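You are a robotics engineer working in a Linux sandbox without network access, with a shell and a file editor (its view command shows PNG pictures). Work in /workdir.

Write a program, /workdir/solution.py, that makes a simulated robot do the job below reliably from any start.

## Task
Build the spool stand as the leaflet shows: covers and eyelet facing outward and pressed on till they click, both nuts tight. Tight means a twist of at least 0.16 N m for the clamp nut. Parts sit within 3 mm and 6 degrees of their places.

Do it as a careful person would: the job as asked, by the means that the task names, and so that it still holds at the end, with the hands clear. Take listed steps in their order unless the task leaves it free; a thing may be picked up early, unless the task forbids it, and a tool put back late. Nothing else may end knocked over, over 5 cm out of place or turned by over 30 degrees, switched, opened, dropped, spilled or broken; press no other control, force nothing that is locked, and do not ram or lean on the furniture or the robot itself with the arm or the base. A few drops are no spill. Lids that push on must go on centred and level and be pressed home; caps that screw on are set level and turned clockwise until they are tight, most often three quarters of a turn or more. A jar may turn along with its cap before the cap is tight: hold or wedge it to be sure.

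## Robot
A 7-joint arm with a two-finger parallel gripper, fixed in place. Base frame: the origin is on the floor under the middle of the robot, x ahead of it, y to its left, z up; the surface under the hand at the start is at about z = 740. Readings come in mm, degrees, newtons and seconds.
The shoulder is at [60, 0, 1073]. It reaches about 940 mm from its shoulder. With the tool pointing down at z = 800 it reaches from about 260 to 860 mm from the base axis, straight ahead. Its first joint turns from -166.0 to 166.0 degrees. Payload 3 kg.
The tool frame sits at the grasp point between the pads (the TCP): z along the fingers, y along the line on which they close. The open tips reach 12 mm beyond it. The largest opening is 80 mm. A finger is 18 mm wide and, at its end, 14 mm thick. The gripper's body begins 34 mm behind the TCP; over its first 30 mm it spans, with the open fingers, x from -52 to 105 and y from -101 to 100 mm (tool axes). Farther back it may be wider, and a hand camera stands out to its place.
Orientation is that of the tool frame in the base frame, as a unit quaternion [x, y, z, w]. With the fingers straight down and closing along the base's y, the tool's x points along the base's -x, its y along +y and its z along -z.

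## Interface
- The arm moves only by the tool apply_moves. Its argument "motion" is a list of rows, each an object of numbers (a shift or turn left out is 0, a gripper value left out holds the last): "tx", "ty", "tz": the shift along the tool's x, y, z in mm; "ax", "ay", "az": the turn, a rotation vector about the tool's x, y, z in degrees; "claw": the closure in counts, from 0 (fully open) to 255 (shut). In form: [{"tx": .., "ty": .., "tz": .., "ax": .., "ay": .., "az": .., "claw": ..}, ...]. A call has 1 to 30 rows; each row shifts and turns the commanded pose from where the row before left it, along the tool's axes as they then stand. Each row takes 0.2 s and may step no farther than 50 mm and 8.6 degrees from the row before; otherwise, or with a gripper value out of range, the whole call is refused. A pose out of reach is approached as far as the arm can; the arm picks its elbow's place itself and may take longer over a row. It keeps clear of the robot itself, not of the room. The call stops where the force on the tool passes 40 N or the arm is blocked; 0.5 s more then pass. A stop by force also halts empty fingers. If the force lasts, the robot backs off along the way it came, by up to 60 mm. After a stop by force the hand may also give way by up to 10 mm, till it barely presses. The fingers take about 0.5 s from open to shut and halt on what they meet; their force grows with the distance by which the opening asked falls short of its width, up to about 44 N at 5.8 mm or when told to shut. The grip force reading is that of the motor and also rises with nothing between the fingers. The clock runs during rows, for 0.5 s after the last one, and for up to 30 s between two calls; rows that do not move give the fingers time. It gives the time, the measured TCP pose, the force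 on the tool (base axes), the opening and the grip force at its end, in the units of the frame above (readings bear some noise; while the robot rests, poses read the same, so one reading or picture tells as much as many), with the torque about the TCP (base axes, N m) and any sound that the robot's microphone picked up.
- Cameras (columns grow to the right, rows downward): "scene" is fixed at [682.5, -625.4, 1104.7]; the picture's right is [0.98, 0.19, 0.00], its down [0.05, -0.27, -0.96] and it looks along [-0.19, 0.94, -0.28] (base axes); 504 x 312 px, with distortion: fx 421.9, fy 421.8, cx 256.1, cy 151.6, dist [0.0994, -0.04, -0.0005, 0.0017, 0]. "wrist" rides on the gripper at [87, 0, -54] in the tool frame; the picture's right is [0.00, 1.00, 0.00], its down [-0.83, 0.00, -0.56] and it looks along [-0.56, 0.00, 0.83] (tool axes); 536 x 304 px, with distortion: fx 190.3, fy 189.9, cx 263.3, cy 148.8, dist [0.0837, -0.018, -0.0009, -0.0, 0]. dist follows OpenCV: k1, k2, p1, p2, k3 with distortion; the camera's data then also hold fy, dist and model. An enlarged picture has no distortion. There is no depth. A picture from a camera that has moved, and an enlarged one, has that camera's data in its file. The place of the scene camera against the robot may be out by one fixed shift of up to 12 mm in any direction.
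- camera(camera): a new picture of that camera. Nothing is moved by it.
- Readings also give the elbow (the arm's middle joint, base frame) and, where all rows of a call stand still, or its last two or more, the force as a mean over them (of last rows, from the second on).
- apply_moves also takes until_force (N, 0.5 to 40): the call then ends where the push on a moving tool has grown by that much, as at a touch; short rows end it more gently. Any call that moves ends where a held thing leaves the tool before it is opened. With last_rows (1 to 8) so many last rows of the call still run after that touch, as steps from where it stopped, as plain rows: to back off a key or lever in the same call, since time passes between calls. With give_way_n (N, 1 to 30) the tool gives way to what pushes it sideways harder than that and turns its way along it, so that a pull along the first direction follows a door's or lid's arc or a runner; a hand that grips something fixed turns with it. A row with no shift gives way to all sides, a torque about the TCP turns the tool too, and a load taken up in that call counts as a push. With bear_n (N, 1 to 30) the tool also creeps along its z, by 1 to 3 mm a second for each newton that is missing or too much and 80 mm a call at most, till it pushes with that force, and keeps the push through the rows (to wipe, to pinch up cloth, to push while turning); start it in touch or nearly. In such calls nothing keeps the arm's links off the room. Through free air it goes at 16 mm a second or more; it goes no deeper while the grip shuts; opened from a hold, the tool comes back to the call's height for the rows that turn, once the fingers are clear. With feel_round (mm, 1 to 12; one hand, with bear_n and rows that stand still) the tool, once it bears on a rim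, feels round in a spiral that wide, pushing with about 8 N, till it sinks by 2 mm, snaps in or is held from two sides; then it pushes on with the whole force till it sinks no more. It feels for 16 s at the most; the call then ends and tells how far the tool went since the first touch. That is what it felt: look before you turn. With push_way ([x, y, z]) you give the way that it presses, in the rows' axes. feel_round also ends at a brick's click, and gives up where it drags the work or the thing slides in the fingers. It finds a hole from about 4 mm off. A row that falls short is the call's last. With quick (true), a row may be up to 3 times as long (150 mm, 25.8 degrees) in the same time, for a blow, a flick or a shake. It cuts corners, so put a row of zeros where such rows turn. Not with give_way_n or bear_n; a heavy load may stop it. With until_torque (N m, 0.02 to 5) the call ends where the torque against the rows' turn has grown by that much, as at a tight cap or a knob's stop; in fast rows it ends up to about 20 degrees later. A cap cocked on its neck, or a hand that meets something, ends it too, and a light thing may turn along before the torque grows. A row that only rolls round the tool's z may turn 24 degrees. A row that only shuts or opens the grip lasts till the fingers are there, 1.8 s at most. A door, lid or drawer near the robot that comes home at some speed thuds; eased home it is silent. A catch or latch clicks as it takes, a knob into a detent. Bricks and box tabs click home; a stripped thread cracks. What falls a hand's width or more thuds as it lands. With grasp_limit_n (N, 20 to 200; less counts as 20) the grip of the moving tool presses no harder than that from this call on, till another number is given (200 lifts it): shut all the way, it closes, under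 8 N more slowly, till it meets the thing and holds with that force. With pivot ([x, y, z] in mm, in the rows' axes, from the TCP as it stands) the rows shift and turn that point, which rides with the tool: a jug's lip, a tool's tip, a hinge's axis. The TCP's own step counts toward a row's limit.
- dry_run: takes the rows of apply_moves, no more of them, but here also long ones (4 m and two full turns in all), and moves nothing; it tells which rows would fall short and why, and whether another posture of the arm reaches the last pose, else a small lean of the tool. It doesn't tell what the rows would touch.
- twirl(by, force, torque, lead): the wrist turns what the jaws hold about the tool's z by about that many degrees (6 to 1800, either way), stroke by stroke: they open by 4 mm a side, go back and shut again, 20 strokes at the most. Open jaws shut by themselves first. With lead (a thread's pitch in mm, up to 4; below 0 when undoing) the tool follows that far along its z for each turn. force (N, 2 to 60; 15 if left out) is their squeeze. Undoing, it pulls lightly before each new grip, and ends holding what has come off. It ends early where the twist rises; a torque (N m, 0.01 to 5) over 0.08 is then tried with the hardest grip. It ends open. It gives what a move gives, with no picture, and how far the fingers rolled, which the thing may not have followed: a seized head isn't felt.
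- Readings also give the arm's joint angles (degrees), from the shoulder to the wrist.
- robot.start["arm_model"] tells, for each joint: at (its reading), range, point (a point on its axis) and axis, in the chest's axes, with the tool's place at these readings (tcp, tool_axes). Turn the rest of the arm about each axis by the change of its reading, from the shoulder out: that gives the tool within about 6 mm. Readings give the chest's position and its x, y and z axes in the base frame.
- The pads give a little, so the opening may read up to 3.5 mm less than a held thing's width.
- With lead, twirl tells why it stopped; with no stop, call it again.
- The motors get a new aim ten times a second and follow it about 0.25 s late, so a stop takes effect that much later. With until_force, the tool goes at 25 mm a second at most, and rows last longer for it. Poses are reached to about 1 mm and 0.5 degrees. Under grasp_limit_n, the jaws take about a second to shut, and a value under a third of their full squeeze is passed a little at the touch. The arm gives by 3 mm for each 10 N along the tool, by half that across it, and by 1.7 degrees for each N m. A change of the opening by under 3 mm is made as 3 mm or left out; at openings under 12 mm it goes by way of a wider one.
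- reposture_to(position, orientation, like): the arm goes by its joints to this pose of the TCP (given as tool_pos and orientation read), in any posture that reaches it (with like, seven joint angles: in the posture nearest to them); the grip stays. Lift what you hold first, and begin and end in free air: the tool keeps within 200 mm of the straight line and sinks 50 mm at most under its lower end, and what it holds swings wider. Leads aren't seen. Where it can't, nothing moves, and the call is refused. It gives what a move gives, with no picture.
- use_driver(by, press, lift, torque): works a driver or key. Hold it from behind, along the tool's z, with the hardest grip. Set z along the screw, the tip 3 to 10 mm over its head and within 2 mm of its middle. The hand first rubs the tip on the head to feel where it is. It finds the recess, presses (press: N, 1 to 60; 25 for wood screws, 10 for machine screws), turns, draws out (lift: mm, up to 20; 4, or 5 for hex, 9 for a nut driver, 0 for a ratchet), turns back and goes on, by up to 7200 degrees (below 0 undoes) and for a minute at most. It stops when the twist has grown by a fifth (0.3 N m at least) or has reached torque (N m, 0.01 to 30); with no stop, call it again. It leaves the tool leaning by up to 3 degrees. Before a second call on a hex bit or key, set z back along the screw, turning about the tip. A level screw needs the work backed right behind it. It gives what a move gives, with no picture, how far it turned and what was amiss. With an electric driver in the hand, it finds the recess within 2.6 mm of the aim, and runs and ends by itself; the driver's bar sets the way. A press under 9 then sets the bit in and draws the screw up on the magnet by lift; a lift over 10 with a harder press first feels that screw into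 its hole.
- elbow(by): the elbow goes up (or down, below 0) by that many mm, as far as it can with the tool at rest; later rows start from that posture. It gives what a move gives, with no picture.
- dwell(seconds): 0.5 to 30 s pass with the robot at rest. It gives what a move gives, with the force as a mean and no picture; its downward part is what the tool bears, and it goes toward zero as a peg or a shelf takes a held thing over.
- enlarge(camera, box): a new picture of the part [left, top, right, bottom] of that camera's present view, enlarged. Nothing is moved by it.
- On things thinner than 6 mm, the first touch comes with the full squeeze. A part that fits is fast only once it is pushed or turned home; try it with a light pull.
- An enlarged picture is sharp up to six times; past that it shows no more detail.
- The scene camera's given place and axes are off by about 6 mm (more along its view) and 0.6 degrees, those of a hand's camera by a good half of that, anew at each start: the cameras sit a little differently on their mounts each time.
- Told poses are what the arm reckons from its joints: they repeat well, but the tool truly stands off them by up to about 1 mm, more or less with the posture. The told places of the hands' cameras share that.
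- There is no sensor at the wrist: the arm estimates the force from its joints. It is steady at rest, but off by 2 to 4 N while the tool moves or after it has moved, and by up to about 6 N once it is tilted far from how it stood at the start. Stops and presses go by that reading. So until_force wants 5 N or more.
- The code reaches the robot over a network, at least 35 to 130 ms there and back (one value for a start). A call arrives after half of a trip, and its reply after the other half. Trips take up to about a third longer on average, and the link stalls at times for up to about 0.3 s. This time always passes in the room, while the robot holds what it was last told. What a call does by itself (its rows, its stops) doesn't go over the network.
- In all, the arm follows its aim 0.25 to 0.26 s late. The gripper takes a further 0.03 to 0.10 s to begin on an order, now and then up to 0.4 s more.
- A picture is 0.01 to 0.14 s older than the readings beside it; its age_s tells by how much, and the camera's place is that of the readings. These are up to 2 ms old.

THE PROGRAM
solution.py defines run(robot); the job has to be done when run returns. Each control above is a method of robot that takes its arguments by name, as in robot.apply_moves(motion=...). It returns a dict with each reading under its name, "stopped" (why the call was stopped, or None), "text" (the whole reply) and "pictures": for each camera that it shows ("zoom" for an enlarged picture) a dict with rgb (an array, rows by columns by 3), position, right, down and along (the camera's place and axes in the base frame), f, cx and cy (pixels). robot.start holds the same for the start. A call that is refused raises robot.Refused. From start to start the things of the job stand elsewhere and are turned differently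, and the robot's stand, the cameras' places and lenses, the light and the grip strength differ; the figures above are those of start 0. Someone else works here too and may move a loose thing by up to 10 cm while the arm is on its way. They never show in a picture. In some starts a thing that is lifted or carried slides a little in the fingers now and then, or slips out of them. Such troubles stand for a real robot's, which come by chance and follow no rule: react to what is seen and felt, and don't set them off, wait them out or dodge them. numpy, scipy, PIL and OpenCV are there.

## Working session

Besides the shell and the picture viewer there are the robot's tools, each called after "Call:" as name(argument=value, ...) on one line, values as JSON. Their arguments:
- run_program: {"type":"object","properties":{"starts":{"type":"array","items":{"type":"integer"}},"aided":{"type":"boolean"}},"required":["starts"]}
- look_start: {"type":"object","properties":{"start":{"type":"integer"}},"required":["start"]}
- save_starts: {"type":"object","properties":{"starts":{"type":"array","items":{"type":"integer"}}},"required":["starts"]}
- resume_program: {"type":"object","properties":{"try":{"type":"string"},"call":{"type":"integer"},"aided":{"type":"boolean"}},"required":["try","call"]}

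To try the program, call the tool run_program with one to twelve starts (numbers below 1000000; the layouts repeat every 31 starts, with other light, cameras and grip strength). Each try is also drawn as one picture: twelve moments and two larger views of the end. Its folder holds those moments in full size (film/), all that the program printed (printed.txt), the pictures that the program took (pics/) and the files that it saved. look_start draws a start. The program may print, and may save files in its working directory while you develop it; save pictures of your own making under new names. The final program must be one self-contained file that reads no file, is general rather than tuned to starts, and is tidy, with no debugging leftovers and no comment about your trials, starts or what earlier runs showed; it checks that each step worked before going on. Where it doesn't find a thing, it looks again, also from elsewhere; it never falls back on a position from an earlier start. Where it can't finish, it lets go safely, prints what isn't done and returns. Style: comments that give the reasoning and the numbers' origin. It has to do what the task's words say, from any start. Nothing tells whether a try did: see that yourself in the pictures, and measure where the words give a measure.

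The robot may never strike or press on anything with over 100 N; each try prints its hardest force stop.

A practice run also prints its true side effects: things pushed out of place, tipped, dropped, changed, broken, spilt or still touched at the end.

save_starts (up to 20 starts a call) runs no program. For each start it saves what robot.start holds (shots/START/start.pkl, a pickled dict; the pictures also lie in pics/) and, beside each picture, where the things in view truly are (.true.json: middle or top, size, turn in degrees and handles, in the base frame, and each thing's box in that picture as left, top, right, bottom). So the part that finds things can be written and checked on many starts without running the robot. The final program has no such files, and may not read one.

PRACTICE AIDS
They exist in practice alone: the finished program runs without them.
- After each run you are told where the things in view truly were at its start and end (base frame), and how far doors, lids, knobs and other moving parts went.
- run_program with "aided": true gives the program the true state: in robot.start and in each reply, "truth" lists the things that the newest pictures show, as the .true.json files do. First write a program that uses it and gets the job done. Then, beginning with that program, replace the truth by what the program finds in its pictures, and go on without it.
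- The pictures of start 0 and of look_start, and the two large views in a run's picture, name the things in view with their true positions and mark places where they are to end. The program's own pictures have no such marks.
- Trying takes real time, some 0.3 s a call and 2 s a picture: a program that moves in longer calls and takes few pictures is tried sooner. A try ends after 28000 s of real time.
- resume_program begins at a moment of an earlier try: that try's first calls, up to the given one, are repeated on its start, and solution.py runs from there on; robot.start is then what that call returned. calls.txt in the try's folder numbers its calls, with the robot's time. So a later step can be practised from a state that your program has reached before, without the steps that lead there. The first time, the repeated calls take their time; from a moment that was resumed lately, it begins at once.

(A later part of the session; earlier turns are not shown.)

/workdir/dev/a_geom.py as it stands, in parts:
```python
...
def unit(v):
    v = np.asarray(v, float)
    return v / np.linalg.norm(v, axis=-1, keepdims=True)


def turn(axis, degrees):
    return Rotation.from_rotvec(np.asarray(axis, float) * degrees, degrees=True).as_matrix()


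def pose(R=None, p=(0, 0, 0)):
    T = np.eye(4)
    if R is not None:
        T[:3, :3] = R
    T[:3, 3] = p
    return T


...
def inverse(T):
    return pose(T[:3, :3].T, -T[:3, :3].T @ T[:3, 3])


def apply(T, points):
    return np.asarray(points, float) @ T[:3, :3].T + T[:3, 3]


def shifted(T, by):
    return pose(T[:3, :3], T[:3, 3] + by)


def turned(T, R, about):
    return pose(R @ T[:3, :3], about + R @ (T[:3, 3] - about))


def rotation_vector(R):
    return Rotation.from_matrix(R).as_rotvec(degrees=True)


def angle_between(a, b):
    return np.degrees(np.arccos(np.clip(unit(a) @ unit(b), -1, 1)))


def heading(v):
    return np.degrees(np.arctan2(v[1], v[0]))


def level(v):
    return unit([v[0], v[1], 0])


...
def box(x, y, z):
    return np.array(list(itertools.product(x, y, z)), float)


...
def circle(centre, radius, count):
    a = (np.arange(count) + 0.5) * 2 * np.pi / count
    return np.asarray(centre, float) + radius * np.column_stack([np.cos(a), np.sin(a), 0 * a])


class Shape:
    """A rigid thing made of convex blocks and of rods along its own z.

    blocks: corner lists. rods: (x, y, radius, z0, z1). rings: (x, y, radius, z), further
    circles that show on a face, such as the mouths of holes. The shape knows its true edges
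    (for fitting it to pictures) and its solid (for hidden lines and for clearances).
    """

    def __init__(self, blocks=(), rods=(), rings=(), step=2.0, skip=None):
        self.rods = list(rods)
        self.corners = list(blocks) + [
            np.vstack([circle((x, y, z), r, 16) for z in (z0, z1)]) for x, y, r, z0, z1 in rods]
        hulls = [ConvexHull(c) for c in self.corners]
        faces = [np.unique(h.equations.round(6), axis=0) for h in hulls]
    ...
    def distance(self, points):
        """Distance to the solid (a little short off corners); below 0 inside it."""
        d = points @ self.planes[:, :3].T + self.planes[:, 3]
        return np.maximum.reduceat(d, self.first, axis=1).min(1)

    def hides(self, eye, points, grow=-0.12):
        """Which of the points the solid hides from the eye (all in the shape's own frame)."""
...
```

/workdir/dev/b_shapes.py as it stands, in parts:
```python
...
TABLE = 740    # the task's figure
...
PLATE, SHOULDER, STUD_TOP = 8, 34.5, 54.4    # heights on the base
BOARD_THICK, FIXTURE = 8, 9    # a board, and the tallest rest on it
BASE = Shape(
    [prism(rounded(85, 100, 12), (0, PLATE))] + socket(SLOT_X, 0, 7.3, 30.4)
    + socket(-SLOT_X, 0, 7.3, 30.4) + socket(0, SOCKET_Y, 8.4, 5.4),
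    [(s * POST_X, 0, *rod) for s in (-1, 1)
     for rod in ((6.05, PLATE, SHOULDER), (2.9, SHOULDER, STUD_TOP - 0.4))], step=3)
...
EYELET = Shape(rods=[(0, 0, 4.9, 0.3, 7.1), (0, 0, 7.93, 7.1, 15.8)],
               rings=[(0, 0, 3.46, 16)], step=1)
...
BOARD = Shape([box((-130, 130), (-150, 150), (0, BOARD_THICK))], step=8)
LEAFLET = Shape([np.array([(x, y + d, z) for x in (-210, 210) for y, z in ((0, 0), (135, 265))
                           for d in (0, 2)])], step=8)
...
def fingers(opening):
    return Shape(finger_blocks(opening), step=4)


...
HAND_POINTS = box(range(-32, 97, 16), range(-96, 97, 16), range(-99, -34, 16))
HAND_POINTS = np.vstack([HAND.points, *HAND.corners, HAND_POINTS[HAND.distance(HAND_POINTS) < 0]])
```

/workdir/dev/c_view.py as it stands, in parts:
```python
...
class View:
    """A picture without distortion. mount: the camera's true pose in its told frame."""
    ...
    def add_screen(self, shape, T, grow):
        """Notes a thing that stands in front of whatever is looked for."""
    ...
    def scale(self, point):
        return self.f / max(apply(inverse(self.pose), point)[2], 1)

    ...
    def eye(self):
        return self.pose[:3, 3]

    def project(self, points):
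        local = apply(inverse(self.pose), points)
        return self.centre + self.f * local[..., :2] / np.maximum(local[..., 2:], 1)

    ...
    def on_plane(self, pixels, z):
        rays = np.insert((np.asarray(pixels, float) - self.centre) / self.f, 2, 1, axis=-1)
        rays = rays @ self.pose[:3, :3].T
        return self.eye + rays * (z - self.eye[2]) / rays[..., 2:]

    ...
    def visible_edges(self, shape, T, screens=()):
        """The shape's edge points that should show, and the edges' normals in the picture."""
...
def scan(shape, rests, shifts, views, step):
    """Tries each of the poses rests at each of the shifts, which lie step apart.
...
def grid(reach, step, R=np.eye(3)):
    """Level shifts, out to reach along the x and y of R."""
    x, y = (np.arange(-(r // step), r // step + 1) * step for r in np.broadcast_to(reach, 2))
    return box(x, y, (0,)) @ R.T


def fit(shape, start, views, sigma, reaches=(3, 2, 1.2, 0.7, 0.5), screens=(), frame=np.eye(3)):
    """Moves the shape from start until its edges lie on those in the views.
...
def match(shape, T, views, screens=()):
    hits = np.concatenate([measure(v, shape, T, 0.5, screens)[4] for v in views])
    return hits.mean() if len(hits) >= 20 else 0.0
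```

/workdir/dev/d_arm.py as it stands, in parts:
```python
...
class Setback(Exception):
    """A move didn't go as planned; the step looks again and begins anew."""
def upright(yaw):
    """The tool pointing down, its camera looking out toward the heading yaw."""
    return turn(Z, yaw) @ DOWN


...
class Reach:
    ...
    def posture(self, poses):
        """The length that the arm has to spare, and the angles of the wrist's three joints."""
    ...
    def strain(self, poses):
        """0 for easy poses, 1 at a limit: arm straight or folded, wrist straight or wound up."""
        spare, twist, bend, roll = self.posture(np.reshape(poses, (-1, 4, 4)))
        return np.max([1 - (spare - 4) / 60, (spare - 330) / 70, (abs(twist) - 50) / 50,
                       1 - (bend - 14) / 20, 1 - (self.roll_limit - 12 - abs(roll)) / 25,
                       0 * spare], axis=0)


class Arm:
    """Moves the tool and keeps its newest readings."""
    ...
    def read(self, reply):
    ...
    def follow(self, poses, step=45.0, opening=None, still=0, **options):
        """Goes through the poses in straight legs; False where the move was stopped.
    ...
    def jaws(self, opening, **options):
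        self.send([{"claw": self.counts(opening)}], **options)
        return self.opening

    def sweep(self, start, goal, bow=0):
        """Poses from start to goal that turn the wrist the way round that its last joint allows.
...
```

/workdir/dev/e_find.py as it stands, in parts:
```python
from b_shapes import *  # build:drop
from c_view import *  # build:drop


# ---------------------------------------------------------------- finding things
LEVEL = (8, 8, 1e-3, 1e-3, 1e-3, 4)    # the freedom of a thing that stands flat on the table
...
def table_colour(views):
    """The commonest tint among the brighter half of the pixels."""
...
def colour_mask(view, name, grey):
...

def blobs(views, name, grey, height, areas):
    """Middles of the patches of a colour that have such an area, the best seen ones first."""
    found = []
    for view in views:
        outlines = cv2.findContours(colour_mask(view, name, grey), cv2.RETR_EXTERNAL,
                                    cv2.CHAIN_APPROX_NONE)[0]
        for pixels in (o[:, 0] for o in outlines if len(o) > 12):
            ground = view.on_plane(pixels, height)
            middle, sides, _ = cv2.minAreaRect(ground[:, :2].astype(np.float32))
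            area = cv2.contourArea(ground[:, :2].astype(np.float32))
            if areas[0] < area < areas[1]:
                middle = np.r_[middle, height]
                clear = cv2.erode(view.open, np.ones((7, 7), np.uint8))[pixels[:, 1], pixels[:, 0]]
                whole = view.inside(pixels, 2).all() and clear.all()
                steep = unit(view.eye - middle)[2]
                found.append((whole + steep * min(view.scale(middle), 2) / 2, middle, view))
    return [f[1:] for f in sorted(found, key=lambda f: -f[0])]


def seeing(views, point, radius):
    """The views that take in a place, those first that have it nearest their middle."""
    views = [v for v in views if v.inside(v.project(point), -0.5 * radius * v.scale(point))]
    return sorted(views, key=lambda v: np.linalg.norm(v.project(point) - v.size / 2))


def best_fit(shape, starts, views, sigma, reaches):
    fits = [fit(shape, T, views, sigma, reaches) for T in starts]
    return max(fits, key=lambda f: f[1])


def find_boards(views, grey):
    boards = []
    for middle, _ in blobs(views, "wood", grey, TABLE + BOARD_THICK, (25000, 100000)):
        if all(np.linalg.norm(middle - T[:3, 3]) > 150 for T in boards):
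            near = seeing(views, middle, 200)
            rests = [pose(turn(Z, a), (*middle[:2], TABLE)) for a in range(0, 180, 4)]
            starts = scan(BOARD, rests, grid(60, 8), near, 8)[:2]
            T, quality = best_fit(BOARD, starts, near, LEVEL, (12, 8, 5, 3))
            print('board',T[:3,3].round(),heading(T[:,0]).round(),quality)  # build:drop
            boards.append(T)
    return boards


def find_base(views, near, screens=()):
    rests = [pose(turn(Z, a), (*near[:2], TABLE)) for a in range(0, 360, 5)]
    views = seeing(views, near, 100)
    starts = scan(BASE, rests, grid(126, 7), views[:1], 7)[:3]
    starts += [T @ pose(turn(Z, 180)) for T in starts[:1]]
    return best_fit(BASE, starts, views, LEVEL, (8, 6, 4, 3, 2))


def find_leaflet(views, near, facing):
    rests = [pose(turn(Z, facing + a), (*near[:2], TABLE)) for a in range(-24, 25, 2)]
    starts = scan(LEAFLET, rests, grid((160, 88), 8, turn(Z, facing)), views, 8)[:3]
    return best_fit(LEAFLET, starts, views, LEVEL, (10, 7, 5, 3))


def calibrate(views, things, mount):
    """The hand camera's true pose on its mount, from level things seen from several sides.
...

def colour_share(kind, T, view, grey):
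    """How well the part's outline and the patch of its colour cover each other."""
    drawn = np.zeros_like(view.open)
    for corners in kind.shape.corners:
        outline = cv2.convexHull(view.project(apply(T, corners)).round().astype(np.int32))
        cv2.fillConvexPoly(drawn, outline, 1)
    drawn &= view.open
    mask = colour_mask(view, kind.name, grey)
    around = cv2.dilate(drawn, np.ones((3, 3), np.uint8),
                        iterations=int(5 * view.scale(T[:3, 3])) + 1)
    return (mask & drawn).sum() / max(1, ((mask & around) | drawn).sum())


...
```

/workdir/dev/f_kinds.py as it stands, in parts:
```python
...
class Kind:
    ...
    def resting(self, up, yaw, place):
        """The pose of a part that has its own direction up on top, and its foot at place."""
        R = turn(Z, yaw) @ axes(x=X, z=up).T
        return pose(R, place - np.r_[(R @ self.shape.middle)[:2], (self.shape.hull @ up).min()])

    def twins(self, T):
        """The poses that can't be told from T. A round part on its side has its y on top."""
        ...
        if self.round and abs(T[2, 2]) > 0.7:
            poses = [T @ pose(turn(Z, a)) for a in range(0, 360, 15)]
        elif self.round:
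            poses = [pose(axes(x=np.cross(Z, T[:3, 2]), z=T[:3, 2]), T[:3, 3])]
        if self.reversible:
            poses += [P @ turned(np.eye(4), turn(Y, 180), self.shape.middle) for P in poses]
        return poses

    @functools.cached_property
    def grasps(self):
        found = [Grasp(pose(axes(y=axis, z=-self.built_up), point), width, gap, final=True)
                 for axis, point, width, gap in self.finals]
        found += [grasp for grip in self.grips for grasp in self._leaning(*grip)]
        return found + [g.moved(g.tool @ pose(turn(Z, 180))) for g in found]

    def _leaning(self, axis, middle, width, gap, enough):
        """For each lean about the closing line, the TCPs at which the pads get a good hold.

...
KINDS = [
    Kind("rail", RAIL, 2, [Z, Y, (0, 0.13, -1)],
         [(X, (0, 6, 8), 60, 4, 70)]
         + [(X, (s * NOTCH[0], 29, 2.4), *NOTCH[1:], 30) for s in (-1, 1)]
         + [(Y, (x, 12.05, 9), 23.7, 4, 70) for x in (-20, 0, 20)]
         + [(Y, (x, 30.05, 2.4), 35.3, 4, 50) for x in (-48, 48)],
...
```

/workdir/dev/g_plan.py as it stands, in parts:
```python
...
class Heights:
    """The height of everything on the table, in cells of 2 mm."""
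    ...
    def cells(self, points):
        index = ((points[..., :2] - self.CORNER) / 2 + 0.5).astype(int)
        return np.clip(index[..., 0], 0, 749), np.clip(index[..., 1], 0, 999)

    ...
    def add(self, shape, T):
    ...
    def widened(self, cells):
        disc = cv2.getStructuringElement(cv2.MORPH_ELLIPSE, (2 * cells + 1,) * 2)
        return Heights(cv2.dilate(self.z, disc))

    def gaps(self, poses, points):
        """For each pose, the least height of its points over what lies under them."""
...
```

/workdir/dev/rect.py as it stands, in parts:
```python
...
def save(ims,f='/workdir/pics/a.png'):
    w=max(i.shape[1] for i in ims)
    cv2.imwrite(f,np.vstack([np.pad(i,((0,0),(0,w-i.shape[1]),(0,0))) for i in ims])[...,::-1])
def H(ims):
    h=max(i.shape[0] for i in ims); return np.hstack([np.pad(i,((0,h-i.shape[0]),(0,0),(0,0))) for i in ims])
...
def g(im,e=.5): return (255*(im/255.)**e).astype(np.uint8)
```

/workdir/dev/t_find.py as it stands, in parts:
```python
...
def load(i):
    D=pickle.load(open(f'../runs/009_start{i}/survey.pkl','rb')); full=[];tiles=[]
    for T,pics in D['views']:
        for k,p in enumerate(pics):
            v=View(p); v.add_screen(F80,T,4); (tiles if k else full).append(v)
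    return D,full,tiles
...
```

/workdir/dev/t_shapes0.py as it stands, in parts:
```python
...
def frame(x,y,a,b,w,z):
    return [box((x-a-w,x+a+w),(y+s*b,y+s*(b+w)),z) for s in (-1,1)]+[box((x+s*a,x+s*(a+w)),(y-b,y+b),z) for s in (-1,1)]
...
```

```bash
cd /workdir/dev; python3 - <<'E'
s=open('e_find.py').read()
i=s.index('def blobs'); j=s.index('def seeing')
s=s[:i]+'''def blobs(views, name, grey, height, short, long):
    """Middles of the patches of a colour whose sides lie in these ranges, the best seen first."""
    found = []
    for view in views:
        outlines = cv2.findContours(colour_mask(view, name, grey), cv2.RETR_EXTERNAL,
                                    cv2.CHAIN_APPROX_NONE)[0]
        clear = cv2.erode(view.open, np.ones((7, 7), np.uint8), borderValue=0)
        for pixels in (o[:, 0] for o in outlines if len(o) > 12):
            ground = view.on_plane(pixels, height)[:, :2].astype(np.float32)
            middle, sides, _ = cv2.minAreaRect(ground)
            if (short[0] < min(sides) < short[1] and long[0] < max(sides) < long[1]
                    and cv2.contourArea(ground) > 0.4 * np.prod(sides)):
                middle = np.r_[middle, height]
                whole = clear[pixels[:, 1], pixels[:, 0]].all()
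                steep = unit(view.eye - middle)[2]
                found.append((whole + steep * min(view.scale(middle), 2) / 2, middle, view))
    return [f[1:] for f in sorted(found, key=lambda f: -f[0])]


'''+s[j:]
i=s.index('def find_boards'); j=s.index('def find_base')
s=s[:i]+'''def find_boards(views, grey):
    boards = []
    for middle, _ in blobs(views, "wood", grey, TABLE + BOARD_THICK, (170, 330), (200, 370)):
        if all(np.linalg.norm(middle - T[:3, 3]) > 150 for T in boards):
            near = seeing(views, middle, 200)
            rests = [pose(turn(Z, a), (*middle[:2], TABLE)) for a in range(0, 180, 4)]
            starts = scan(BOARD, rests, grid(64, 8), near[:2], 8)[:2]
            T, quality = best_fit(BOARD, starts, near, LEVEL, (12, 8, 5, 3))
            LOG('board', T[:3, 3].round(), round(quality, 2))  # build:dev
            if quality > 0.3:
                boards.append(T)
    return boards


'''+s[j:]
i=s.index('def colour_share')
s=s[:i]+'''def silhouette(view, shape, T):
    drawn = np.zeros_like(view.open)
    for corners in shape.corners:
        outline = cv2.convexHull(view.project(apply(T, corners)).round().astype(np.int32))
        cv2.fillConvexPoly(drawn, outline, 1)
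    return drawn & view.open


def colour_share(kind, T, view, grey):
    """How well the part's outline and the patch of its colour cover each other, up to 1."""
    drawn, mask = silhouette(view, kind.shape, T), colour_mask(view, kind.name, grey)
    around = cv2.dilate(drawn, np.ones((3, 3), np.uint8),
                        iterations=int(np.clip(4 * view.scale(T[:3, 3]), 1, 50)))
    share = (mask & drawn).sum() / max(1, ((mask & around) | drawn).sum())
    # Only the seals of a bearing are blue.
    return min(1, share / (0.15 if kind.name == "bearing" else 0.65))


def levelled(kind, T, within):
    """T, set truly level if it is that near to one of the part's ways of resting."""
    T = kind.twins(T)[0]
    for up in kind.ups:
        top = T[:3, :3] @ up
        if 1e-6 < angle_between(top, Z) < within:
            R = turn(unit(np.cross(top, Z)), angle_between(top, Z))
            return turned(T, R, apply(T, kind.shape.middle))
    return T


def recognise(kind, seed, view, others, grey, ground, screens=(), likely=Z):
    """The pose that best explains a patch of the part's colour, and how well it does.

    view: an enlarged picture of it. others: pictures from elsewhere, which fix its height.
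    """
    shape = kind.shape
    step = np.clip(shape.radius / 14, 1.2, 3)
    best = None, 0
    for up in kind.ups:
        yaws = [0] if kind.round and abs(up[2]) > 0.9 else range(0, 360, 6 if step > 2.5 else 10)
        rests = [kind.resting(up, a, np.r_[seed[:2], ground + 3]) for a in yaws]
        # The patch's middle was taken at a guessed height, so it is off along the line of sight.
        ray = view.eye - seed
        rests = [shifted(T, np.r_[ray[:2] / ray[2] * (apply(T, shape.middle) - seed)[2], 0])
                 for T in rests]
        starts = scan(shape, rests, grid(4 + 0.3 * shape.radius, step), [view], step)
        rivals = [T for T in starts if angle_between(T[:3, 0], starts[0][:3, 0]) > 40]
        tilt = 0.5 if kind.round else 3
        for T in starts[:1] + rivals[:1]:
            T = fit(shape, T, [view], (3, 3, 3, tilt, tilt, 4), (4, 3, 2, 1.5), screens)[0]
            T = fit(shape, T, [view] + others, (3, 3, 3, tilt, tilt, 4), (3, 2, 1, 0.7), screens)[0]
            merit = match(shape, T, [view], screens) * colour_share(kind, T, view, grey)
            merit += 0.05 * (up @ likely > 0.9)
            if merit > best[1]:
                best = T, merit
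    return best
'''
s=s.replace("from c_view import *  # build:drop\n","from c_view import *  # build:drop\nfrom z_dev import LOG  # build:drop\n")
open('e_find.py','w').write(s)
s=open('f_kinds.py').read()
s=s.replace('''    @functools.cached_property
    def grasps''','''    def patch_sides(self):
        """Ranges for the short and the long side of the patch that the part makes in a picture."""
        thin, wide, long = np.sort(np.ptp(self.shape.hull, axis=0))
        return (0.5 * (wide if self.round else thin) + 3, 1.3 * wide + 8), (0.6 * long, 1.2 * long + 12)

    @functools.cached_property
    def grasps''')
s=s.replace("from b_shapes import *  # build:drop","from b_shapes import *  # build:drop")
open('f_kinds.py','w').write(s)
E
cat > h_cell.py <<'E'
from e_find import *  # build:drop
from g_plan import *  # build:drop


# ---------------------------------------------------------------- the table, as far as it is known

class Part:
    """A part and its last known pose. seat: its pose on the base, once it is built in."""

    def __init__(self, kind, T):
        self.kind, self.shape, self.pose = kind, kind.shape, T
        self.seat = None

    @property
    def middle(self):
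        return apply(self.pose, self.shape.middle)


class Cell:
    """Knows where things are, looks at them with the hand's camera, and gets about among them."""

    def __init__(self, robot):
        self.robot, self.arm = robot, Arm(robot)
        picture = robot.start["pictures"]["wrist"]
        self.lens = picture["f"], np.array([picture["cx"], picture["cy"]]), picture["dist"]
        self.frame = np.array(picture["rgb"].shape[1::-1], float)
        self.camera = inverse(self.arm.pose) @ View(picture).told
        self.mount, self.grey = np.eye(4), None
        self.boards, self.base, self.leaflet, self.parts = [], None, None, []
        self.fixed = Heights()
        self.held = self.grasp = None

    # ---- pictures

    def picture(self, middle, half_width):
        half = self.frame / self.frame[0] * np.clip(half_width, self.frame[0] / 12, self.frame[0] / 2)
        middle = np.clip(middle, half, self.frame - half)
        corners = np.clip(np.r_[middle - half, middle + half], 0, np.tile(self.frame, 2))
        reply = self.robot.enlarge(camera="wrist", box=corners.tolist())
        view = View(reply["pictures"]["zoom"], self.mount)
        view.add_screen(fingers(round(self.arm.opening)), self.arm.pose, 1.2 if self.parts else 4)
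        return view

    def close_up(self, points, border=6):
        """An enlarged picture that takes in the points and some mm round them."""
        f, centre, (k1, k2, *_) = self.lens
        local = apply(inverse(self.arm.pose @ self.camera @ self.mount), points)
        depth = np.maximum(local[:, 2:], 20)
        rays = np.clip(local[:, :2] / depth, -1.4, 1.4)
        square = (rays ** 2).sum(1, keepdims=True)
        pixels = np.clip(centre + f * rays * (1 + k1 * square + k2 * square ** 2), 0, self.frame)
        half = np.ptp(pixels, axis=0) / 2 + border * f / depth.mean()
        return self.picture((pixels.min(0) + pixels.max(0)) / 2,
                            (half * self.frame[0] / self.frame).max())

    def overview(self, tiles=True):
        """The whole picture, and the part of it above the fingers at twice the size."""
        views = [self.picture(self.frame / 2, self.frame[0] / 2)]
        spots = box((0.34, 0.66), (0.25, 0.53), (0,))[:, :2] if tiles else []
        return views + [self.picture(self.frame * spot, self.frame[0] / 4) for spot in spots]

    def look_down_on(self, point, height):
        """Puts the camera over the point, the fingers out of the way on its far side."""
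        azimuth = heading(point - self.arm.reach.shoulder)
        for back, side in itertools.product(range(0, 300, 40), (0, 40, -40)):
            R = upright(azimuth + side) @ turn(Y, 14)
            T = pose(R, np.r_[point[:2], TABLE + height] - (back - 20) * turn(Z, azimuth) @ X)
            if self.arm.reach.strain(T)[0] < 0.7 and self.room([T], self.heights().widened(8)) > 15:
                return self.travel(T, 80)
        raise Setback("no place to look from")

    # ---- room

    def heights(self, without=None):
        heights = Heights(self.fixed.z)
        if self.base is not None:
            heights.add(BASE, self.base)
        for part in self.parts:
            if part not in (without, self.held):
                heights.add(part.shape, part.pose)
        return heights

    def screens(self, subject=None):
        """The things that may hide a part or the base."""
        things = [(p.shape, p.pose, 0.7) for p in self.parts if p is not subject]
        if subject is None:
            return [t for t in things if np.linalg.norm(t[1][:3, 3] - self.base[:3, 3]) < 250]
        things = [t for t in things if np.linalg.norm(t[1][:3, 3] - subject.middle) < 160]
        return things + [(BASE, self.base, 0.3)]

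    def room(self, tools, heights):
        points = [HAND_POINTS, fingers(round(self.arm.opening)).points]
        if self.held:
            points.append(apply(inverse(self.grasp.tool), self.held.shape.points))
        return heights.gaps(np.array(tools), np.vstack(points)).min()

    def travel(self, goal, opening=None):
        """Goes to goal by the lowest way that is free, so that a part that slips can't fall far."""
        arm, heights = self.arm, self.heights().widened(5)
        if opening is not None and abs(opening - arm.opening) > 1:
            arm.jaws(opening)
        enough = min(12, self.room([arm.pose, goal], heights) - 1)
        ways = itertools.product((0, 15, 30, 50, 80, 120, 170, 240), (0, 60, 130, 220))
        for rise, bow in sorted(ways, key=lambda w: w[0] + 0.3 * w[1]):
            low = min(arm.place[2], goal[2, 3]) + rise
            start, end = (shifted(T, max(0, low - T[2, 3]) * Z) for T in (arm.pose, goal))
            path = [start] + arm.sweep(start, end, bow)
            spare = arm.reach.posture(np.array(path))[0]
            if (self.room(path, heights) > enough and spare.max() < 410
                    and spare.min() > min(5, spare[0] - 1)):
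                break
        else:
            raise Setback("no free way")
        self.move(path + [goal], still=1)
        if np.linalg.norm(arm.place - goal[:3, 3]) > 6:
            raise Setback("the arm fell short")

    def move(self, poses, **options):
        done = self.arm.follow(poses, **options)
        self.carry()
        if not done:
            raise Setback(self.arm.reply["stopped"])

    def carry(self):
        if self.held:
            self.held.pose = self.arm.pose @ inverse(self.grasp.tool)

    # ---- the first look round

    def survey(self):
        views = self.find_furniture()
        self.find_mount(views)
        self.fixed = Heights()
        for board in self.boards:
            self.fixed.add(BOARD, board)
        self.mark_leaflet(views)
        self.mark_clutter(views, "cloth")
        for i, (board, out) in enumerate(itertools.product(self.boards, (0, 130))):
            self.overviews = views
        places = [T[:3, 3] + out * level(T[:3, 3]) for out in (0, 110, -110) for T in self.boards]
        for i, place in enumerate(places + [self.base[:3, 3]]):
            self.look_down_on(place, 230)
            fresh = self.overview()
            for kind in KINDS:
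                self.find_parts(kind, fresh, views)
            views = fresh[:1] + views
            if i < len(self.boards):
                self.mark_clutter(fresh, "wood", self.boards[i])
            if i + 1 >= len(self.boards) and len(self.parts) == sum(k.count for k in KINDS):
                return

    def find_furniture(self):
        """Swings round at the start's height till the boards and the base between them are seen."""
        scene = View(self.robot.start["pictures"]["scene"])
        wood = np.argwhere(colour_mask(scene, "wood", table_colour([scene])))[:, ::-1]
        wood = scene.on_plane(wood, TABLE)
        wood = wood[np.linalg.norm(wood[:, :2], axis=1) < 1000]
        ahead = heading(wood.mean(0) if len(wood) else self.arm.place)
        views = []
        for aside in (-25, 5, 35, 65, -55):
            azimuth = ahead + aside
            self.travel(pose(upright(azimuth) @ turn(Y, 14), turn(Z, azimuth) @ (570, 0, TABLE + 295)))
            views += self.overview(tiles=False)
            if len(views) >= 3:
                self.grey = table_colour(views)
                self.boards = find_boards(views, self.grey)
                if len(self.boards) == 2:
                    base, quality = find_base(views, np.mean(self.boards, axis=0)[:3, 3])
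                    LOG('base', ahead, base[:3, 3].round(), round(quality, 2))  # build:dev
                    if quality > 0.3:
                        self.base = base
                        self.mark_leaflet(views)
                        return views
        raise Setback("the boards and the base weren't found")

    def mark_leaflet(self, views):
        middle = np.mean(self.boards, axis=0)[:3, 3]
        out = level(np.cross(Z, self.boards[0][:3, 3] - self.boards[1][:3, 3]))
        out *= np.sign(out @ middle)
        self.leaflet, quality = find_leaflet(views, middle + 190 * out, heading(out) - 90)
        LOG('leaflet', self.leaflet[:3, 3].round(), round(quality, 2))  # build:dev
        # Its sheet has a thickness, and its foot a lip.
        for forward in (0, 4):
            self.fixed.add(LEAFLET, self.leaflet @ pose(p=-forward * Y))

    def find_mount(self, views):
        """Turns the wrist over the base: what seems to swing round shows how the camera sits."""
        toward = level(self.base[:3, 3] - self.arm.reach.shoulder)
        close = []
        for spin in (-100, -20, 60, 140, 175):
            T = pose(upright(heading(toward) + spin), self.base[:3, 3] + 125 * Z)
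            T = shifted(T, -55 * toward)
            if self.arm.reach.strain(T)[0] < 1 and self.room([T], self.heights().widened(10)) > 10:
                self.travel(T, 80)
                close.append(self.close_up(apply(self.base, BASE.hull), 10))
        things = [[BASE, self.base]] + [[BOARD, board] for board in self.boards]
        self.mount = calibrate(close + views, things, self.mount)
        self.base, *self.boards = (T for _, T in things)
        LOG('mount', self.mount[:3, 3].round(2), rotation_vector(self.mount[:3, :3]).round(2), 'base', self.base[:3, 3].round(1), round(heading(self.base[:, 0]), 1), [round(match(BASE, self.base, [v]), 2) for v in close])  # build:dev

    def mark_clutter(self, views, colour, board=None):
        """Raises the map under cloth, or where a board shows no wood: there it has rests."""
        points = box(np.arange(-200, 1300, 2), np.arange(-800, 1200, 2), (TABLE + BOARD_THICK,))
        if board is not None:
            points = apply(board, grid((122, 142), 1.4)) + BOARD_THICK * Z
        seen, coloured = np.zeros((2, len(points)))
        for view in views:
            pixels = view.project(points).round().astype(int)
            inside = view.inside(pixels)
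            at = pixels[inside, 1], pixels[inside, 0]
            seen[inside] += view.open[at]
            coloured[inside] += colour_mask(view, colour, self.grey)[at]
        marks = Heights(np.zeros_like(self.fixed.z))
        marks.z[marks.cells(points[(seen > 0) & ((coloured > 0.5 * seen) == (board is None))])] = 1
        marks.z = cv2.morphologyEx(marks.z, cv2.MORPH_OPEN, np.ones((3, 3) if board is not None else (7, 7)))
        if board is None:
            self.fixed.z = np.maximum(self.fixed.z, marks.widened(5).z * (TABLE + 100))
        else:
            self.rests = np.maximum(getattr(self, "rests", 0), marks.z)

    def ground(self, point):
        """The height of the table, board or base plate under a point."""
        for shape, T, top in [(BASE, self.base, PLATE)] + [(BOARD, b, BOARD_THICK) for b in self.boards]:
            if shape.distance(apply(inverse(T), [(*point[:2], TABLE + 4)]))[0] < 0:
                return TABLE + top
        return TABLE

    def find_parts(self, kind, fresh, earlier=(), likely=Z):
        """Adds the parts of a kind that the fresh pictures show and that aren't known yet."""
        tried, found = [], []
        missing = kind.count - sum(p.kind is kind for p in self.parts)
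        seeds = blobs(fresh, kind.name, self.grey, TABLE + 16, *kind.patch_sides()) if missing else []
        for seed, view in seeds:
            known = [(p.shape, p.pose, 3) for p in self.parts] + [(LEAFLET, self.leaflet, 8)]
            if kind.name == "nut":
                known.append((BASE, self.base, 1))
            if (any(np.linalg.norm(seed - other) < 6 + 0.4 * kind.shape.radius for other in tried)
                    or any(shape.hides(*apply(inverse(T), [view.eye, seed - 3 * Z])[[0]],
                                       apply(inverse(T), [seed - 3 * Z]), grow)[0]
                           for shape, T, grow in known)
                    or min(np.linalg.norm(seed - T[:3, 3]) for T in self.boards) > 330):
                continue
            tried.append(seed)
            near = self.close_up(circle(seed, kind.shape.radius, 12), 10)
            others = [v for v in seeing(earlier, seed, 0) if np.linalg.norm(v.eye - near.eye) > 80]
            T, merit = recognise(kind, seed, near, others[:3], self.grey, self.ground(seed),
                                 likely=likely)
            LOG(' seed', kind.name, seed[:2].round(), round(merit, 2), None if T is None else (apply(T, kind.shape.middle).round(1), T[2, :3].round(2)))  # build:dev
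            if merit > 0.5:
                found.append((merit, Part(kind, levelled(kind, T, 2.5))))
        for _, part in sorted(found, key=lambda f: -f[0]):
            if missing and all(np.linalg.norm(part.middle - p.middle) > 10 for p in self.parts):
                self.parts.append(part)
                missing -= 1
E
cat > z_dev.py <<'E'
import pickle, time, base64, zlib
import numpy as np
np.set_printoptions(suppress=True, linewidth=200)
_LOG = []
_T = [0, time.time(), 0]
def LOG(*a):
    s = ' '.join(str(x) for x in a).replace('array', '').replace('np.float64', '')
    s = ' '.join(s.split())
    try:
        with open('log.txt', 'a') as f: f.write(f'{_T[0]:.0f} #{_T[2]} {s}\n')
    except OSError: pass
def NOTE(r):
    _T[0] = r['t']
    extra = {k: v for k, v in r.items() if k not in ('stopped', 'text', 't', 'tool_pos', 'orientation', 'ft_force', 'wrist_torque', 'opening', 'grasp_force', 'joint angles', 'elbow', 'chest position', 'chest axes', 'arm_model', 'pictures', 'truth')}
    if r['stopped'] or extra: LOG('   !', r['stopped'], extra or '', r['ft_force'])
class Counting:
    def __init__(s, robot): s.r = robot; s.start = robot.start; s.Refused = robot.Refused
    def __getattr__(s, n):
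        f = getattr(s.r, n)
        def call(**k):
            _T[2] += 1
            return f(**k)
        return call
E
cat > build.py <<'E'
import sys,re
final='--final' in sys.argv
files=[a for a in sys.argv[1:] if not a.startswith('--')]
core=['a_geom.py','b_shapes.py','c_view.py','d_arm.py','e_find.py','f_kinds.py','g_plan.py','h_cell.py']
out=[]
for f in ([] if final else ['z_dev.py'])+core+files:
    s=open('/workdir/dev/'+f).read()
    s=''.join(l for l in s.splitlines(True) if '# build:drop' not in l and not (final and '# build:dev' in l))
    out.append(s.strip('\n')+'\n')
open('/workdir/solution.py','w').write('\n\n'.join(out))
compile(open('/workdir/solution.py').read(),'s','exec')
E
cat > e4.py <<'E'
def run(robot):
    c=Cell(Counting(robot)); t=time.time()
    c.survey()
    LOG('parts',len(c.parts),time.time()-t)
    print([(p.kind.name,p.middle.round(1).tolist()) for p in c.parts])
    pickle.dump(dict(start={k:v for k,v in robot.start.items() if k!='pictures'},mount=c.mount,grey=c.grey,boards=c.boards,base=c.base,leaflet=c.leaflet,parts=[(p.kind.name,p.pose) for p in c.parts],fixed=c.fixed.z.astype(np.float16),rests=c.rests>0),open('state.pkl','wb'))
E
python3 build.py e4.py; python3 -c "
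import pickle; s=pickle.load(open('/workdir/shots/0/start.pkl','rb')); print({k:v for k,v in s['pictures']['wrist'].items() if k!='rgb'})"
```

```text
{'position': array([ 383.4,  121.8, 1072.1]), 'right': array([4.0e-04, 1.0e+00, 2.1e-03]), 'down': array([ 0.8261, -0.0015,  0.5635]), 'along': array([ 0.5635,  0.0015, -0.8261]), 'f': 190.3, 'cx': 263.3, 'cy': 148.8, 'fy': 189.9, 'dist': array([ 0.0837, -0.018 , -0.0009, -0.    ,  0.    ]), 'model': 'radial', 'age_s': 0.127}
```

Call:
run_program(starts=[0,19])

```text
start 0: the program ran to its end; ended at 58 s after 46 calls; force stops 0; side effects: none; picture: runs/010_start0/film.png
truly, at the start (base frame, mm): spool stand base middle [524.0, 289.0, 767.0], turned -55.0 degrees; roller rail middle [425.0, 604.0, 756.0], turned 61.0 degrees; roller bearing middle [363.0, 364.0, 755.0], turned -46.0 degrees; roller bearing middle [325.0, 404.0, 755.0], turned -46.0 degrees; roller rail middle [833.0, 216.0, 754.0], turned -130.0 degrees; roller bearing middle [598.0, 108.0, 755.0], turned -38.0 degrees; roller bearing middle [642.0, 74.0, 755.0], turned -38.0 degrees; clamp bar middle [631.0, 3.0, 758.0], turned -38.0 degrees; filament guide middle [251.0, 391.0, 753.0], turned 44.0 degrees; rail cover middle [351.0, 477.0, 760.0], turned -46.0 degrees; clamp nut middle [429.0, 408.0, 754.0], turned -157.0 degrees; rail cover middle [712.0, 108.0, 760.0], turned -38.0 degrees; clamp nut middle [770.0, 17.0, 754.0], turned 28.0 degrees; guide eyelet middle [283.0, 343.0, 756.0], turned 71.0 degrees; stand clamp board middle [700.0, 92.0, 748.0], turned -38.0 degrees
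truly, at the end (base frame, mm): spool stand base middle [524.0, 289.0, 767.0], turned -55.0 degrees; roller rail middle [425.0, 604.0, 756.0], turned 61.0 degrees; roller bearing middle [363.0, 364.0, 755.0], turned -46.0 degrees; roller bearing middle [325.0, 404.0, 755.0], turned -46.0 degrees; roller rail middle [833.0, 216.0, 754.0], turned -130.0 degrees; roller bearing middle [598.0, 108.0, 755.0], turned -38.0 degrees; roller bearing middle [642.0, 74.0, 755.0], turned -38.0 degrees; clamp bar middle [631.0, 3.0, 758.0], turned -38.0 degrees; filament guide middle [251.0, 391.0, 753.0], turned 44.0 degrees; rail cover middle [351.0, 477.0, 760.0], turned -46.0 degrees; clamp nut middle [429.0, 408.0, 754.0], turned -157.0 degrees; rail cover middle [712.0, 108.0, 760.0], turned -38.0 degrees; clamp nut middle [770.0, 17.0, 754.0], turned 28.0 degrees; guide eyelet middle [283.0, 343.0, 756.0], turned 71.0 degrees; stand clamp board middle [700.0, 92.0, 748.0], turned -38.0 degrees; spool stand leaflet middle [720.0, 512.0, 873.0], turned -41.0 degrees
[('rail', [424.6, 604.3, 755.4]), ('bearing', [325.3, 404.3, 748.5]), ('bearing', [364.3, 363.8, 748.8]), ('cover', [352.0, 479.0, 758.7]), ('nut', [429.5, 408.8, 754.0]), ('nut', [314.1, 326.2, 750.4]), ('guide', [251.5, 391.7, 752.7]), ('eyelet', [283.0, 342.9, 751.8]), ('rail', [833.6, 216.7, 755.0]), ('bearing', [642.7, 74.7, 751.7]), ('bearing', [597.5, 109.6, 745.8]), ('cover', [713.8, 109.0, 759.5]), ('bar', [631.7, 3.3, 756.5])]

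start 19: the program ran to its end; ended at 57 s after 46 calls; force stops 0; side effects: none; picture: runs/010_start19/film.png
truly, at the start (base frame, mm): spool stand base middle [637.0, 464.0, 767.0], turned 45.0 degrees; roller rail middle [445.0, 697.0, 757.0], turned 82.0 degrees; roller bearing middle [419.0, 505.0, 755.0], turned -35.0 degrees; roller bearing middle [374.0, 537.0, 755.0], turned -35.0 degrees; roller rail middle [878.0, 286.0, 757.0], turned 85.0 degrees; roller bearing middle [687.0, 263.0, 755.0], turned -51.0 degrees; roller bearing middle [722.0, 220.0, 755.0], turned -51.0 degrees; clamp bar middle [696.0, 154.0, 758.0], turned -51.0 degrees; filament guide middle [304.0, 511.0, 753.0], turned 55.0 degrees; rail cover middle [386.0, 615.0, 760.0], turned -35.0 degrees; clamp nut middle [321.0, 575.0, 754.0], turned -35.0 degrees; rail cover middle [798.0, 238.0, 760.0], turned -51.0 degrees; clamp nut middle [812.0, 104.0, 754.0], turned 124.0 degrees; guide eyelet middle [343.0, 464.0, 756.0], turned 30.0 degrees; stand rail board middle [375.0, 598.0, 748.0], turned -35.0 degrees
truly, at the end (base frame, mm): spool stand base middle [637.0, 464.0, 767.0], turned 45.0 degrees; roller rail middle [445.0, 697.0, 757.0], turned 82.0 degrees; roller bearing middle [419.0, 505.0, 755.0], turned -35.0 degrees; roller bearing middle [374.0, 537.0, 755.0], turned -35.0 degrees; roller rail middle [878.0, 286.0, 757.0], turned 85.0 degrees; roller bearing middle [687.0, 263.0, 755.0], turned -51.0 degrees; roller bearing middle [722.0, 220.0, 755.0], turned -51.0 degrees; clamp bar middle [696.0, 154.0, 758.0], turned -51.0 degrees; filament guide middle [304.0, 511.0, 753.0], turned 55.0 degrees; rail cover middle [386.0, 615.0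, 760.0], turned -35.0 degrees; clamp nut middle [321.0, 575.0, 754.0], turned -35.0 degrees; rail cover middle [798.0, 238.0, 760.0], turned -51.0 degrees; clamp nut middle [812.0, 104.0, 754.0], turned 124.0 degrees; guide eyelet middle [343.0, 464.0, 756.0], turned 30.0 degrees; stand clamp board middle [783.0, 225.0, 748.0], turned -51.0 degrees
[('rail', [444.9, 699.0, 756.2]), ('bearing', [374.9, 537.9, 751.5]), ('bearing', [420.2, 505.9, 752.7]), ('cover', [386.8, 616.3, 757.0]), ('nut', [320.8, 575.7, 752.9]), ('guide', [304.4, 510.8, 751.1]), ('eyelet', [343.4, 464.1, 755.2]), ('rail', [879.6, 287.8, 756.5]), ('bearing', [723.7, 221.8, 751.6]), ('bearing', [688.0, 264.6, 752.4]), ('cover', [798.7, 238.8, 761.6]), ('bar', [692.7, 159.9, 756.7]), ('nut', [814.4, 104.7, 753.1])]
```

```bash
cd /workdir; cat runs/010_start0/log.txt; grep -v seed runs/010_start19/log.txt; grep "seed nut" runs/010_start19/log.txt; ls runs/010_start0/pics | grep png | tr '\n' ' '
```

```text
3 #1 ! None {'mean force': [0.61, 0.01, -1.16], "joints allow a turn about the tool's z of": [120.0, -200.0]} [0.5, 0.5, -1.2]
6 #3 ! None {'mean force': [-0.36, 1.15, -1.02], "joints allow a turn about the tool's z of": [110.0, -210.0]} [-0.5, 0.9, -1.2]
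8 #5 ! None {'mean force': [-1.17, 0.73, -1.1], "joints allow a turn about the tool's z of": [110.0, -210.0]} [-1.2, 0.2, -1.2]
8 #6 board [337. 466. 740.] 0.98
8 #6 board [701. 95. 740.] 0.81
8 #6 base 13.716302336392003 [524. 290. 740.] 0.58
8 #6 leaflet [661. 447. 740.] 0.76
18 #7 ! None {'mean force': [-0.32, 0.11, 0.07], "joints allow a turn about the tool's z of": [20.0, -350.0]} [-0.5, 0.1, 0.1]
21 #9 ! None {'mean force': [0.09, -0.19, -1.24], "joints allow a turn about the tool's z of": [100.0, -270.0]} [0.2, -0.3, -1.2]
25 #11 ! None {'mean force': [0.48, -0.47, -0.29], "joints allow a turn about the tool's z of": [180.0, -190.0]} [0.4, -0.6, -0.2]
28 #13 ! None {'mean force': [-0.2, 0.32, -0.86], "joints allow a turn about the tool's z of": [260.0, -110.0]} [-0.1, 0.3, -0.8]
31 #15 ! None {'mean force': [0.2, -0.68, -0.83], "joints allow a turn about the tool's z of": [300.0, -70.0]} [0.3, -0.8, -0.9]
31 #16 mount [-1.31 -0.16 -0.21] [ 0.09 -0.1 -0.02] base [524.5 289.6 740. ] -55.0 [(0.76), (0.76), (0.69), (0.72), (0.75)]
31 #16 leaflet [659. 441. 740.] 0.79
38 #17 ! None {'mean force': [-0.5, 1.06, -0.01], "joints allow a turn about the tool's z of": [110.0, -240.0]} [-0.3, 1.3, 0.0]
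38 #23 seed rail [423. 600.] 0.55 (([424.6, 604.3, 755.4]), ([-0.06, 0.05, 1. ]))
38 #24 seed bearing [325. 404.] 1.05 (([325.3, 404.3, 748.5]), ([ 0. , -0.01, 1. ]))
38 #25 seed bearing [364. 364.] 0.91 (([364.3, 363.8, 748.8]), ([-0., 0., 1.]))
38 #26 seed cover [352. 479.] 0.74 (([352. , 479. , 758.7]), ([-0.01, 0.12, 0.99]))
38 #27 seed cover [443. 369.] 0.36 (([427. , 342. , 742.2]), ([-0.07, 0.31, -0.95]))
38 #28 seed cover [394. 283.] 0.3 (([409.7, 294.9, 748.2]), ([-0.02, 0.39, 0.92]))
38 #29 seed cover [589. 368.] 0.05 (([569.9, 361.8, 751.8]), ([ 0.06, -0.06, 1. ]))
38 #30 seed nut [431. 409.] 0.95 (([429.5, 408.8, 754. ]), ([-0.02, -0.01, 1. ]))
38 #31 seed nut [316. 327.] 0.6 (([314.1, 326.2, 750.4]), ([-0.01, -0.02, 1. ]))
38 #32 seed nut [454. 244.] 0.5 (([455.4, 247.6, 769.1]), ([0., 1., 0.]))
38 #33 seed guide [251. 392.] 1.0 (([251.5, 391.7, 752.7]), ([0.01, 0. , 1. ]))
38 #34 seed eyelet [284. 344.] 0.99 (([283. , 342.9, 751.8]), ([-0. , 0.01, 1. ]))
53 #35 ! None {'mean force': [-0.33, 0.36, -1.24], "joints allow a turn about the tool's z of": [130.0, -230.0]} [-0.4, 0.4, -1.5]
53 #41 seed rail [829. 213.] 0.68 (([833.6, 216.7, 755. ]), ([0.09, 0.03, 1. ]))
53 #42 seed bearing [599. 109.] 0.95 (([597.5, 109.6, 745.8]), ([-0.02, 0.01, 1. ]))
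53 #43 seed bearing [643. 75.] 0.99 (([642.7, 74.7, 751.7]), ([-0. , -0.01, 1. ]))
53 #44 seed cover [615. 220.] 0.31 (([624.3, 233.5, 752.3]), ([ 0.16, 0.31, -0.94]))
53 #45 seed cover [715. 109.] 0.87 (([713.8, 109. , 759.5]), ([-0. , 0.08, 1. ]))
53 #46 seed bar [633. 3.] 0.85 (([631.7, 3.3, 756.5]), ([ 0.02, -0.21, 0.98]))
53 #46 parts 13 72.76849126815796
3 #1 ! None {'mean force': [-0.71, -0.59, -0.36], "joints allow a turn about the tool's z of": [120.0, -200.0]} [-0.9, -0.8, 0.1]
6 #3 ! None {'mean force': [1.29, 0.39, 0.85], "joints allow a turn about the tool's z of": [110.0, -210.0]} [1.3, 0.1, 0.8]
9 #5 ! None {'mean force': [-0.2, 0.33, 0.36], "joints allow a turn about the tool's z of": [110.0, -210.0]} [0.1, 1.0, 0.6]
9 #6 board [374. 600. 740.] 0.66
9 #6 board [785. 229. 740.] 0.75
9 #6 base 22.34002152217939 [638. 466. 740.] 0.56
9 #6 leaflet [744. 587. 740.] 0.76
18 #7 ! None {'mean force': [-0.52, -1.01, 0.9], "joints allow a turn about the tool's z of": [40.0, -340.0]} [-0.8, -0.8, 1.0]
22 #9 ! None {'mean force': [0.11, -0.12, 0.57], "joints allow a turn about the tool's z of": [120.0, -260.0]} [0.6, 0.3, 0.1]
25 #11 ! None {'mean force': [-0.86, -0.14, -0.01], "joints allow a turn about the tool's z of": [200.0, -180.0]} [-1.1, -0.2, -0.3]
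29 #13 ! None {'mean force': [-1.19, -1.03, 0.75], "joints allow a turn about the tool's z of": [280.0, -100.0]} [-1.5, -1.5, 0.9]
31 #15 ! None {'mean force': [0.49, -0.13, 0.22], "joints allow a turn about the tool's z of": [320.0, -60.0]} [0.8, -0.2, 0.7]
31 #16 mount [-1.52 -2.16 0.5 ] [ 0. -0.05 -0.07] base [637.3 464.5 740. ] -134.5 [(0.59), (0.62), (0.56), (0.58), (0.54)]
31 #16 leaflet [741. 584. 740.] 0.89
39 #17 ! None {'mean force': [0.43, -0.84, 0.44], "joints allow a turn about the tool's z of": [120.0, -230.0]} [0.6, -0.1, 0.8]
50 #32 ! None {'mean force': [0.48, 0.16, 0.83], "joints allow a turn about the tool's z of": [130.0, -220.0]} [0.4, 0.3, 1.0]
50 #46 parts 13 70.71940779685974
39 #27 seed nut [380. 459.] 0.43 (([379.4, 457.7, 744.9]), ([ 0.01, -0.02, 1. ]))
39 #28 seed nut [320. 576.] 0.96 (([320.8, 575.7, 752.9]), ([-0.01, -0. , 1. ]))
39 #29 seed nut [688. 414.] 0.44 (([694.4, 411.8, 757.2]), ([-0.01, 0. , 1. ]))
50 #45 seed nut [816. 104.] 0.9 (([814.4, 104.7, 753.1]), ([-0.02, -0. , 1. ]))
50 #46 seed nut [696. 405.] 0.35 (([696.4, 405. , 752.4]), ([-0.02, -0.01, 1. ]))
000_scene.png 000_wrist.png 002_zoom.png 005_zoom.png 007_zoom.png 010_zoom.png 012_zoom.png 015_zoom.png 017_zoom.png 020_zoom.png 023_zoom.png 024_zoom.png 025_zoom.png 026_zoom.png 027_zoom.png 028_zoom.png 029_zoom.png 030_zoom.png 031_zoom.png 032_zoom.png 033_zoom.png 035_zoom.png 036_zoom.png 037_zoom.png 038_zoom.png 039_zoom.png 040_zoom.png 043_zoom.png 044_zoom.png 045_zoom.png 046_zoom.png 047_zoom.png 048_zoom.png 049_zoom.png 050_zoom.png 051_zoom.png 052_zoom.png 053_zoom.png 
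```

```bash
cd /workdir/dev; cat > t_lib.py <<'E'
import pickle,json,sys,time,glob
from PIL import Image
from h_cell import *
from rect import H,V,save,g
KN={k.name:k for k in KINDS}
def pic(run,n):
    f=glob.glob(f'/workdir/runs/{run}/pics/{n:03d}_*.png')[0]
    d=json.load(open(f[:-3]+'json')); d['rgb']=np.array(Image.open(f).convert('RGB')); return d
def overlay(v,L,sc=1,gam=.7,screens=()):
    im=cv2.resize(g(v.rgb,gam),None,fx=sc,fy=sc,interpolation=cv2.INTER_CUBIC)
    for S,T in L:
        for p in v.visible_edges(S,T,screens)[1]: cv2.circle(im,tuple(np.round((p+.5)*sc-.5).astype(int)),1,(255,0,0) if S is not EYELET else (0,255,255),-1)
    return im
E
cat > t_m.py <<'E'
from t_lib import *
S=pickle.load(open('../runs/010_start0/state.pkl','rb')); print(list(pic('010_start0',28)))
P=[(KN[n].shape,T) for n,T in S['parts']]
ims=[overlay(View(pic('010_start0',n),S['mount']),P) for n in (28,29,31,35,36,39,49,52,53)]
save([H(ims[k:k+3]) for k in (0,3,6)])
E
python3 t_m.py; head -30 ../runs/010_start0/calls.txt | cut -c1-150
```

```text
['position', 'right', 'down', 'along', 'f', 'cx', 'cy', 'age_s', 'rgb']
1 2.6 s apply_moves
2 2.7 s enlarge
3 5.6 s apply_moves
4 5.7 s enlarge
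5 8.5 s apply_moves
6 8.6 s enlarge
7 17.5 s apply_moves
8 17.6 s enlarge
9 21.1 s apply_moves
10 21.1 s enlarge
11 24.6 s apply_moves
12 24.7 s enlarge
13 28.2 s apply_moves
14 28.3 s enlarge
15 30.6 s apply_moves
16 30.7 s enlarge
17 38.2 s apply_moves
18 38.3 s enlarge
19 38.4 s enlarge
20 38.5 s enlarge
21 38.6 s enlarge
22 38.7 s enlarge
23 38.9 s enlarge
24 40.1 s enlarge
25 40.4 s enlarge
26 40.9 s enlarge
27 42.0 s enlarge
28 43.3 s enlarge
29 44.6 s enlarge
30 45.9 s enlarge
```

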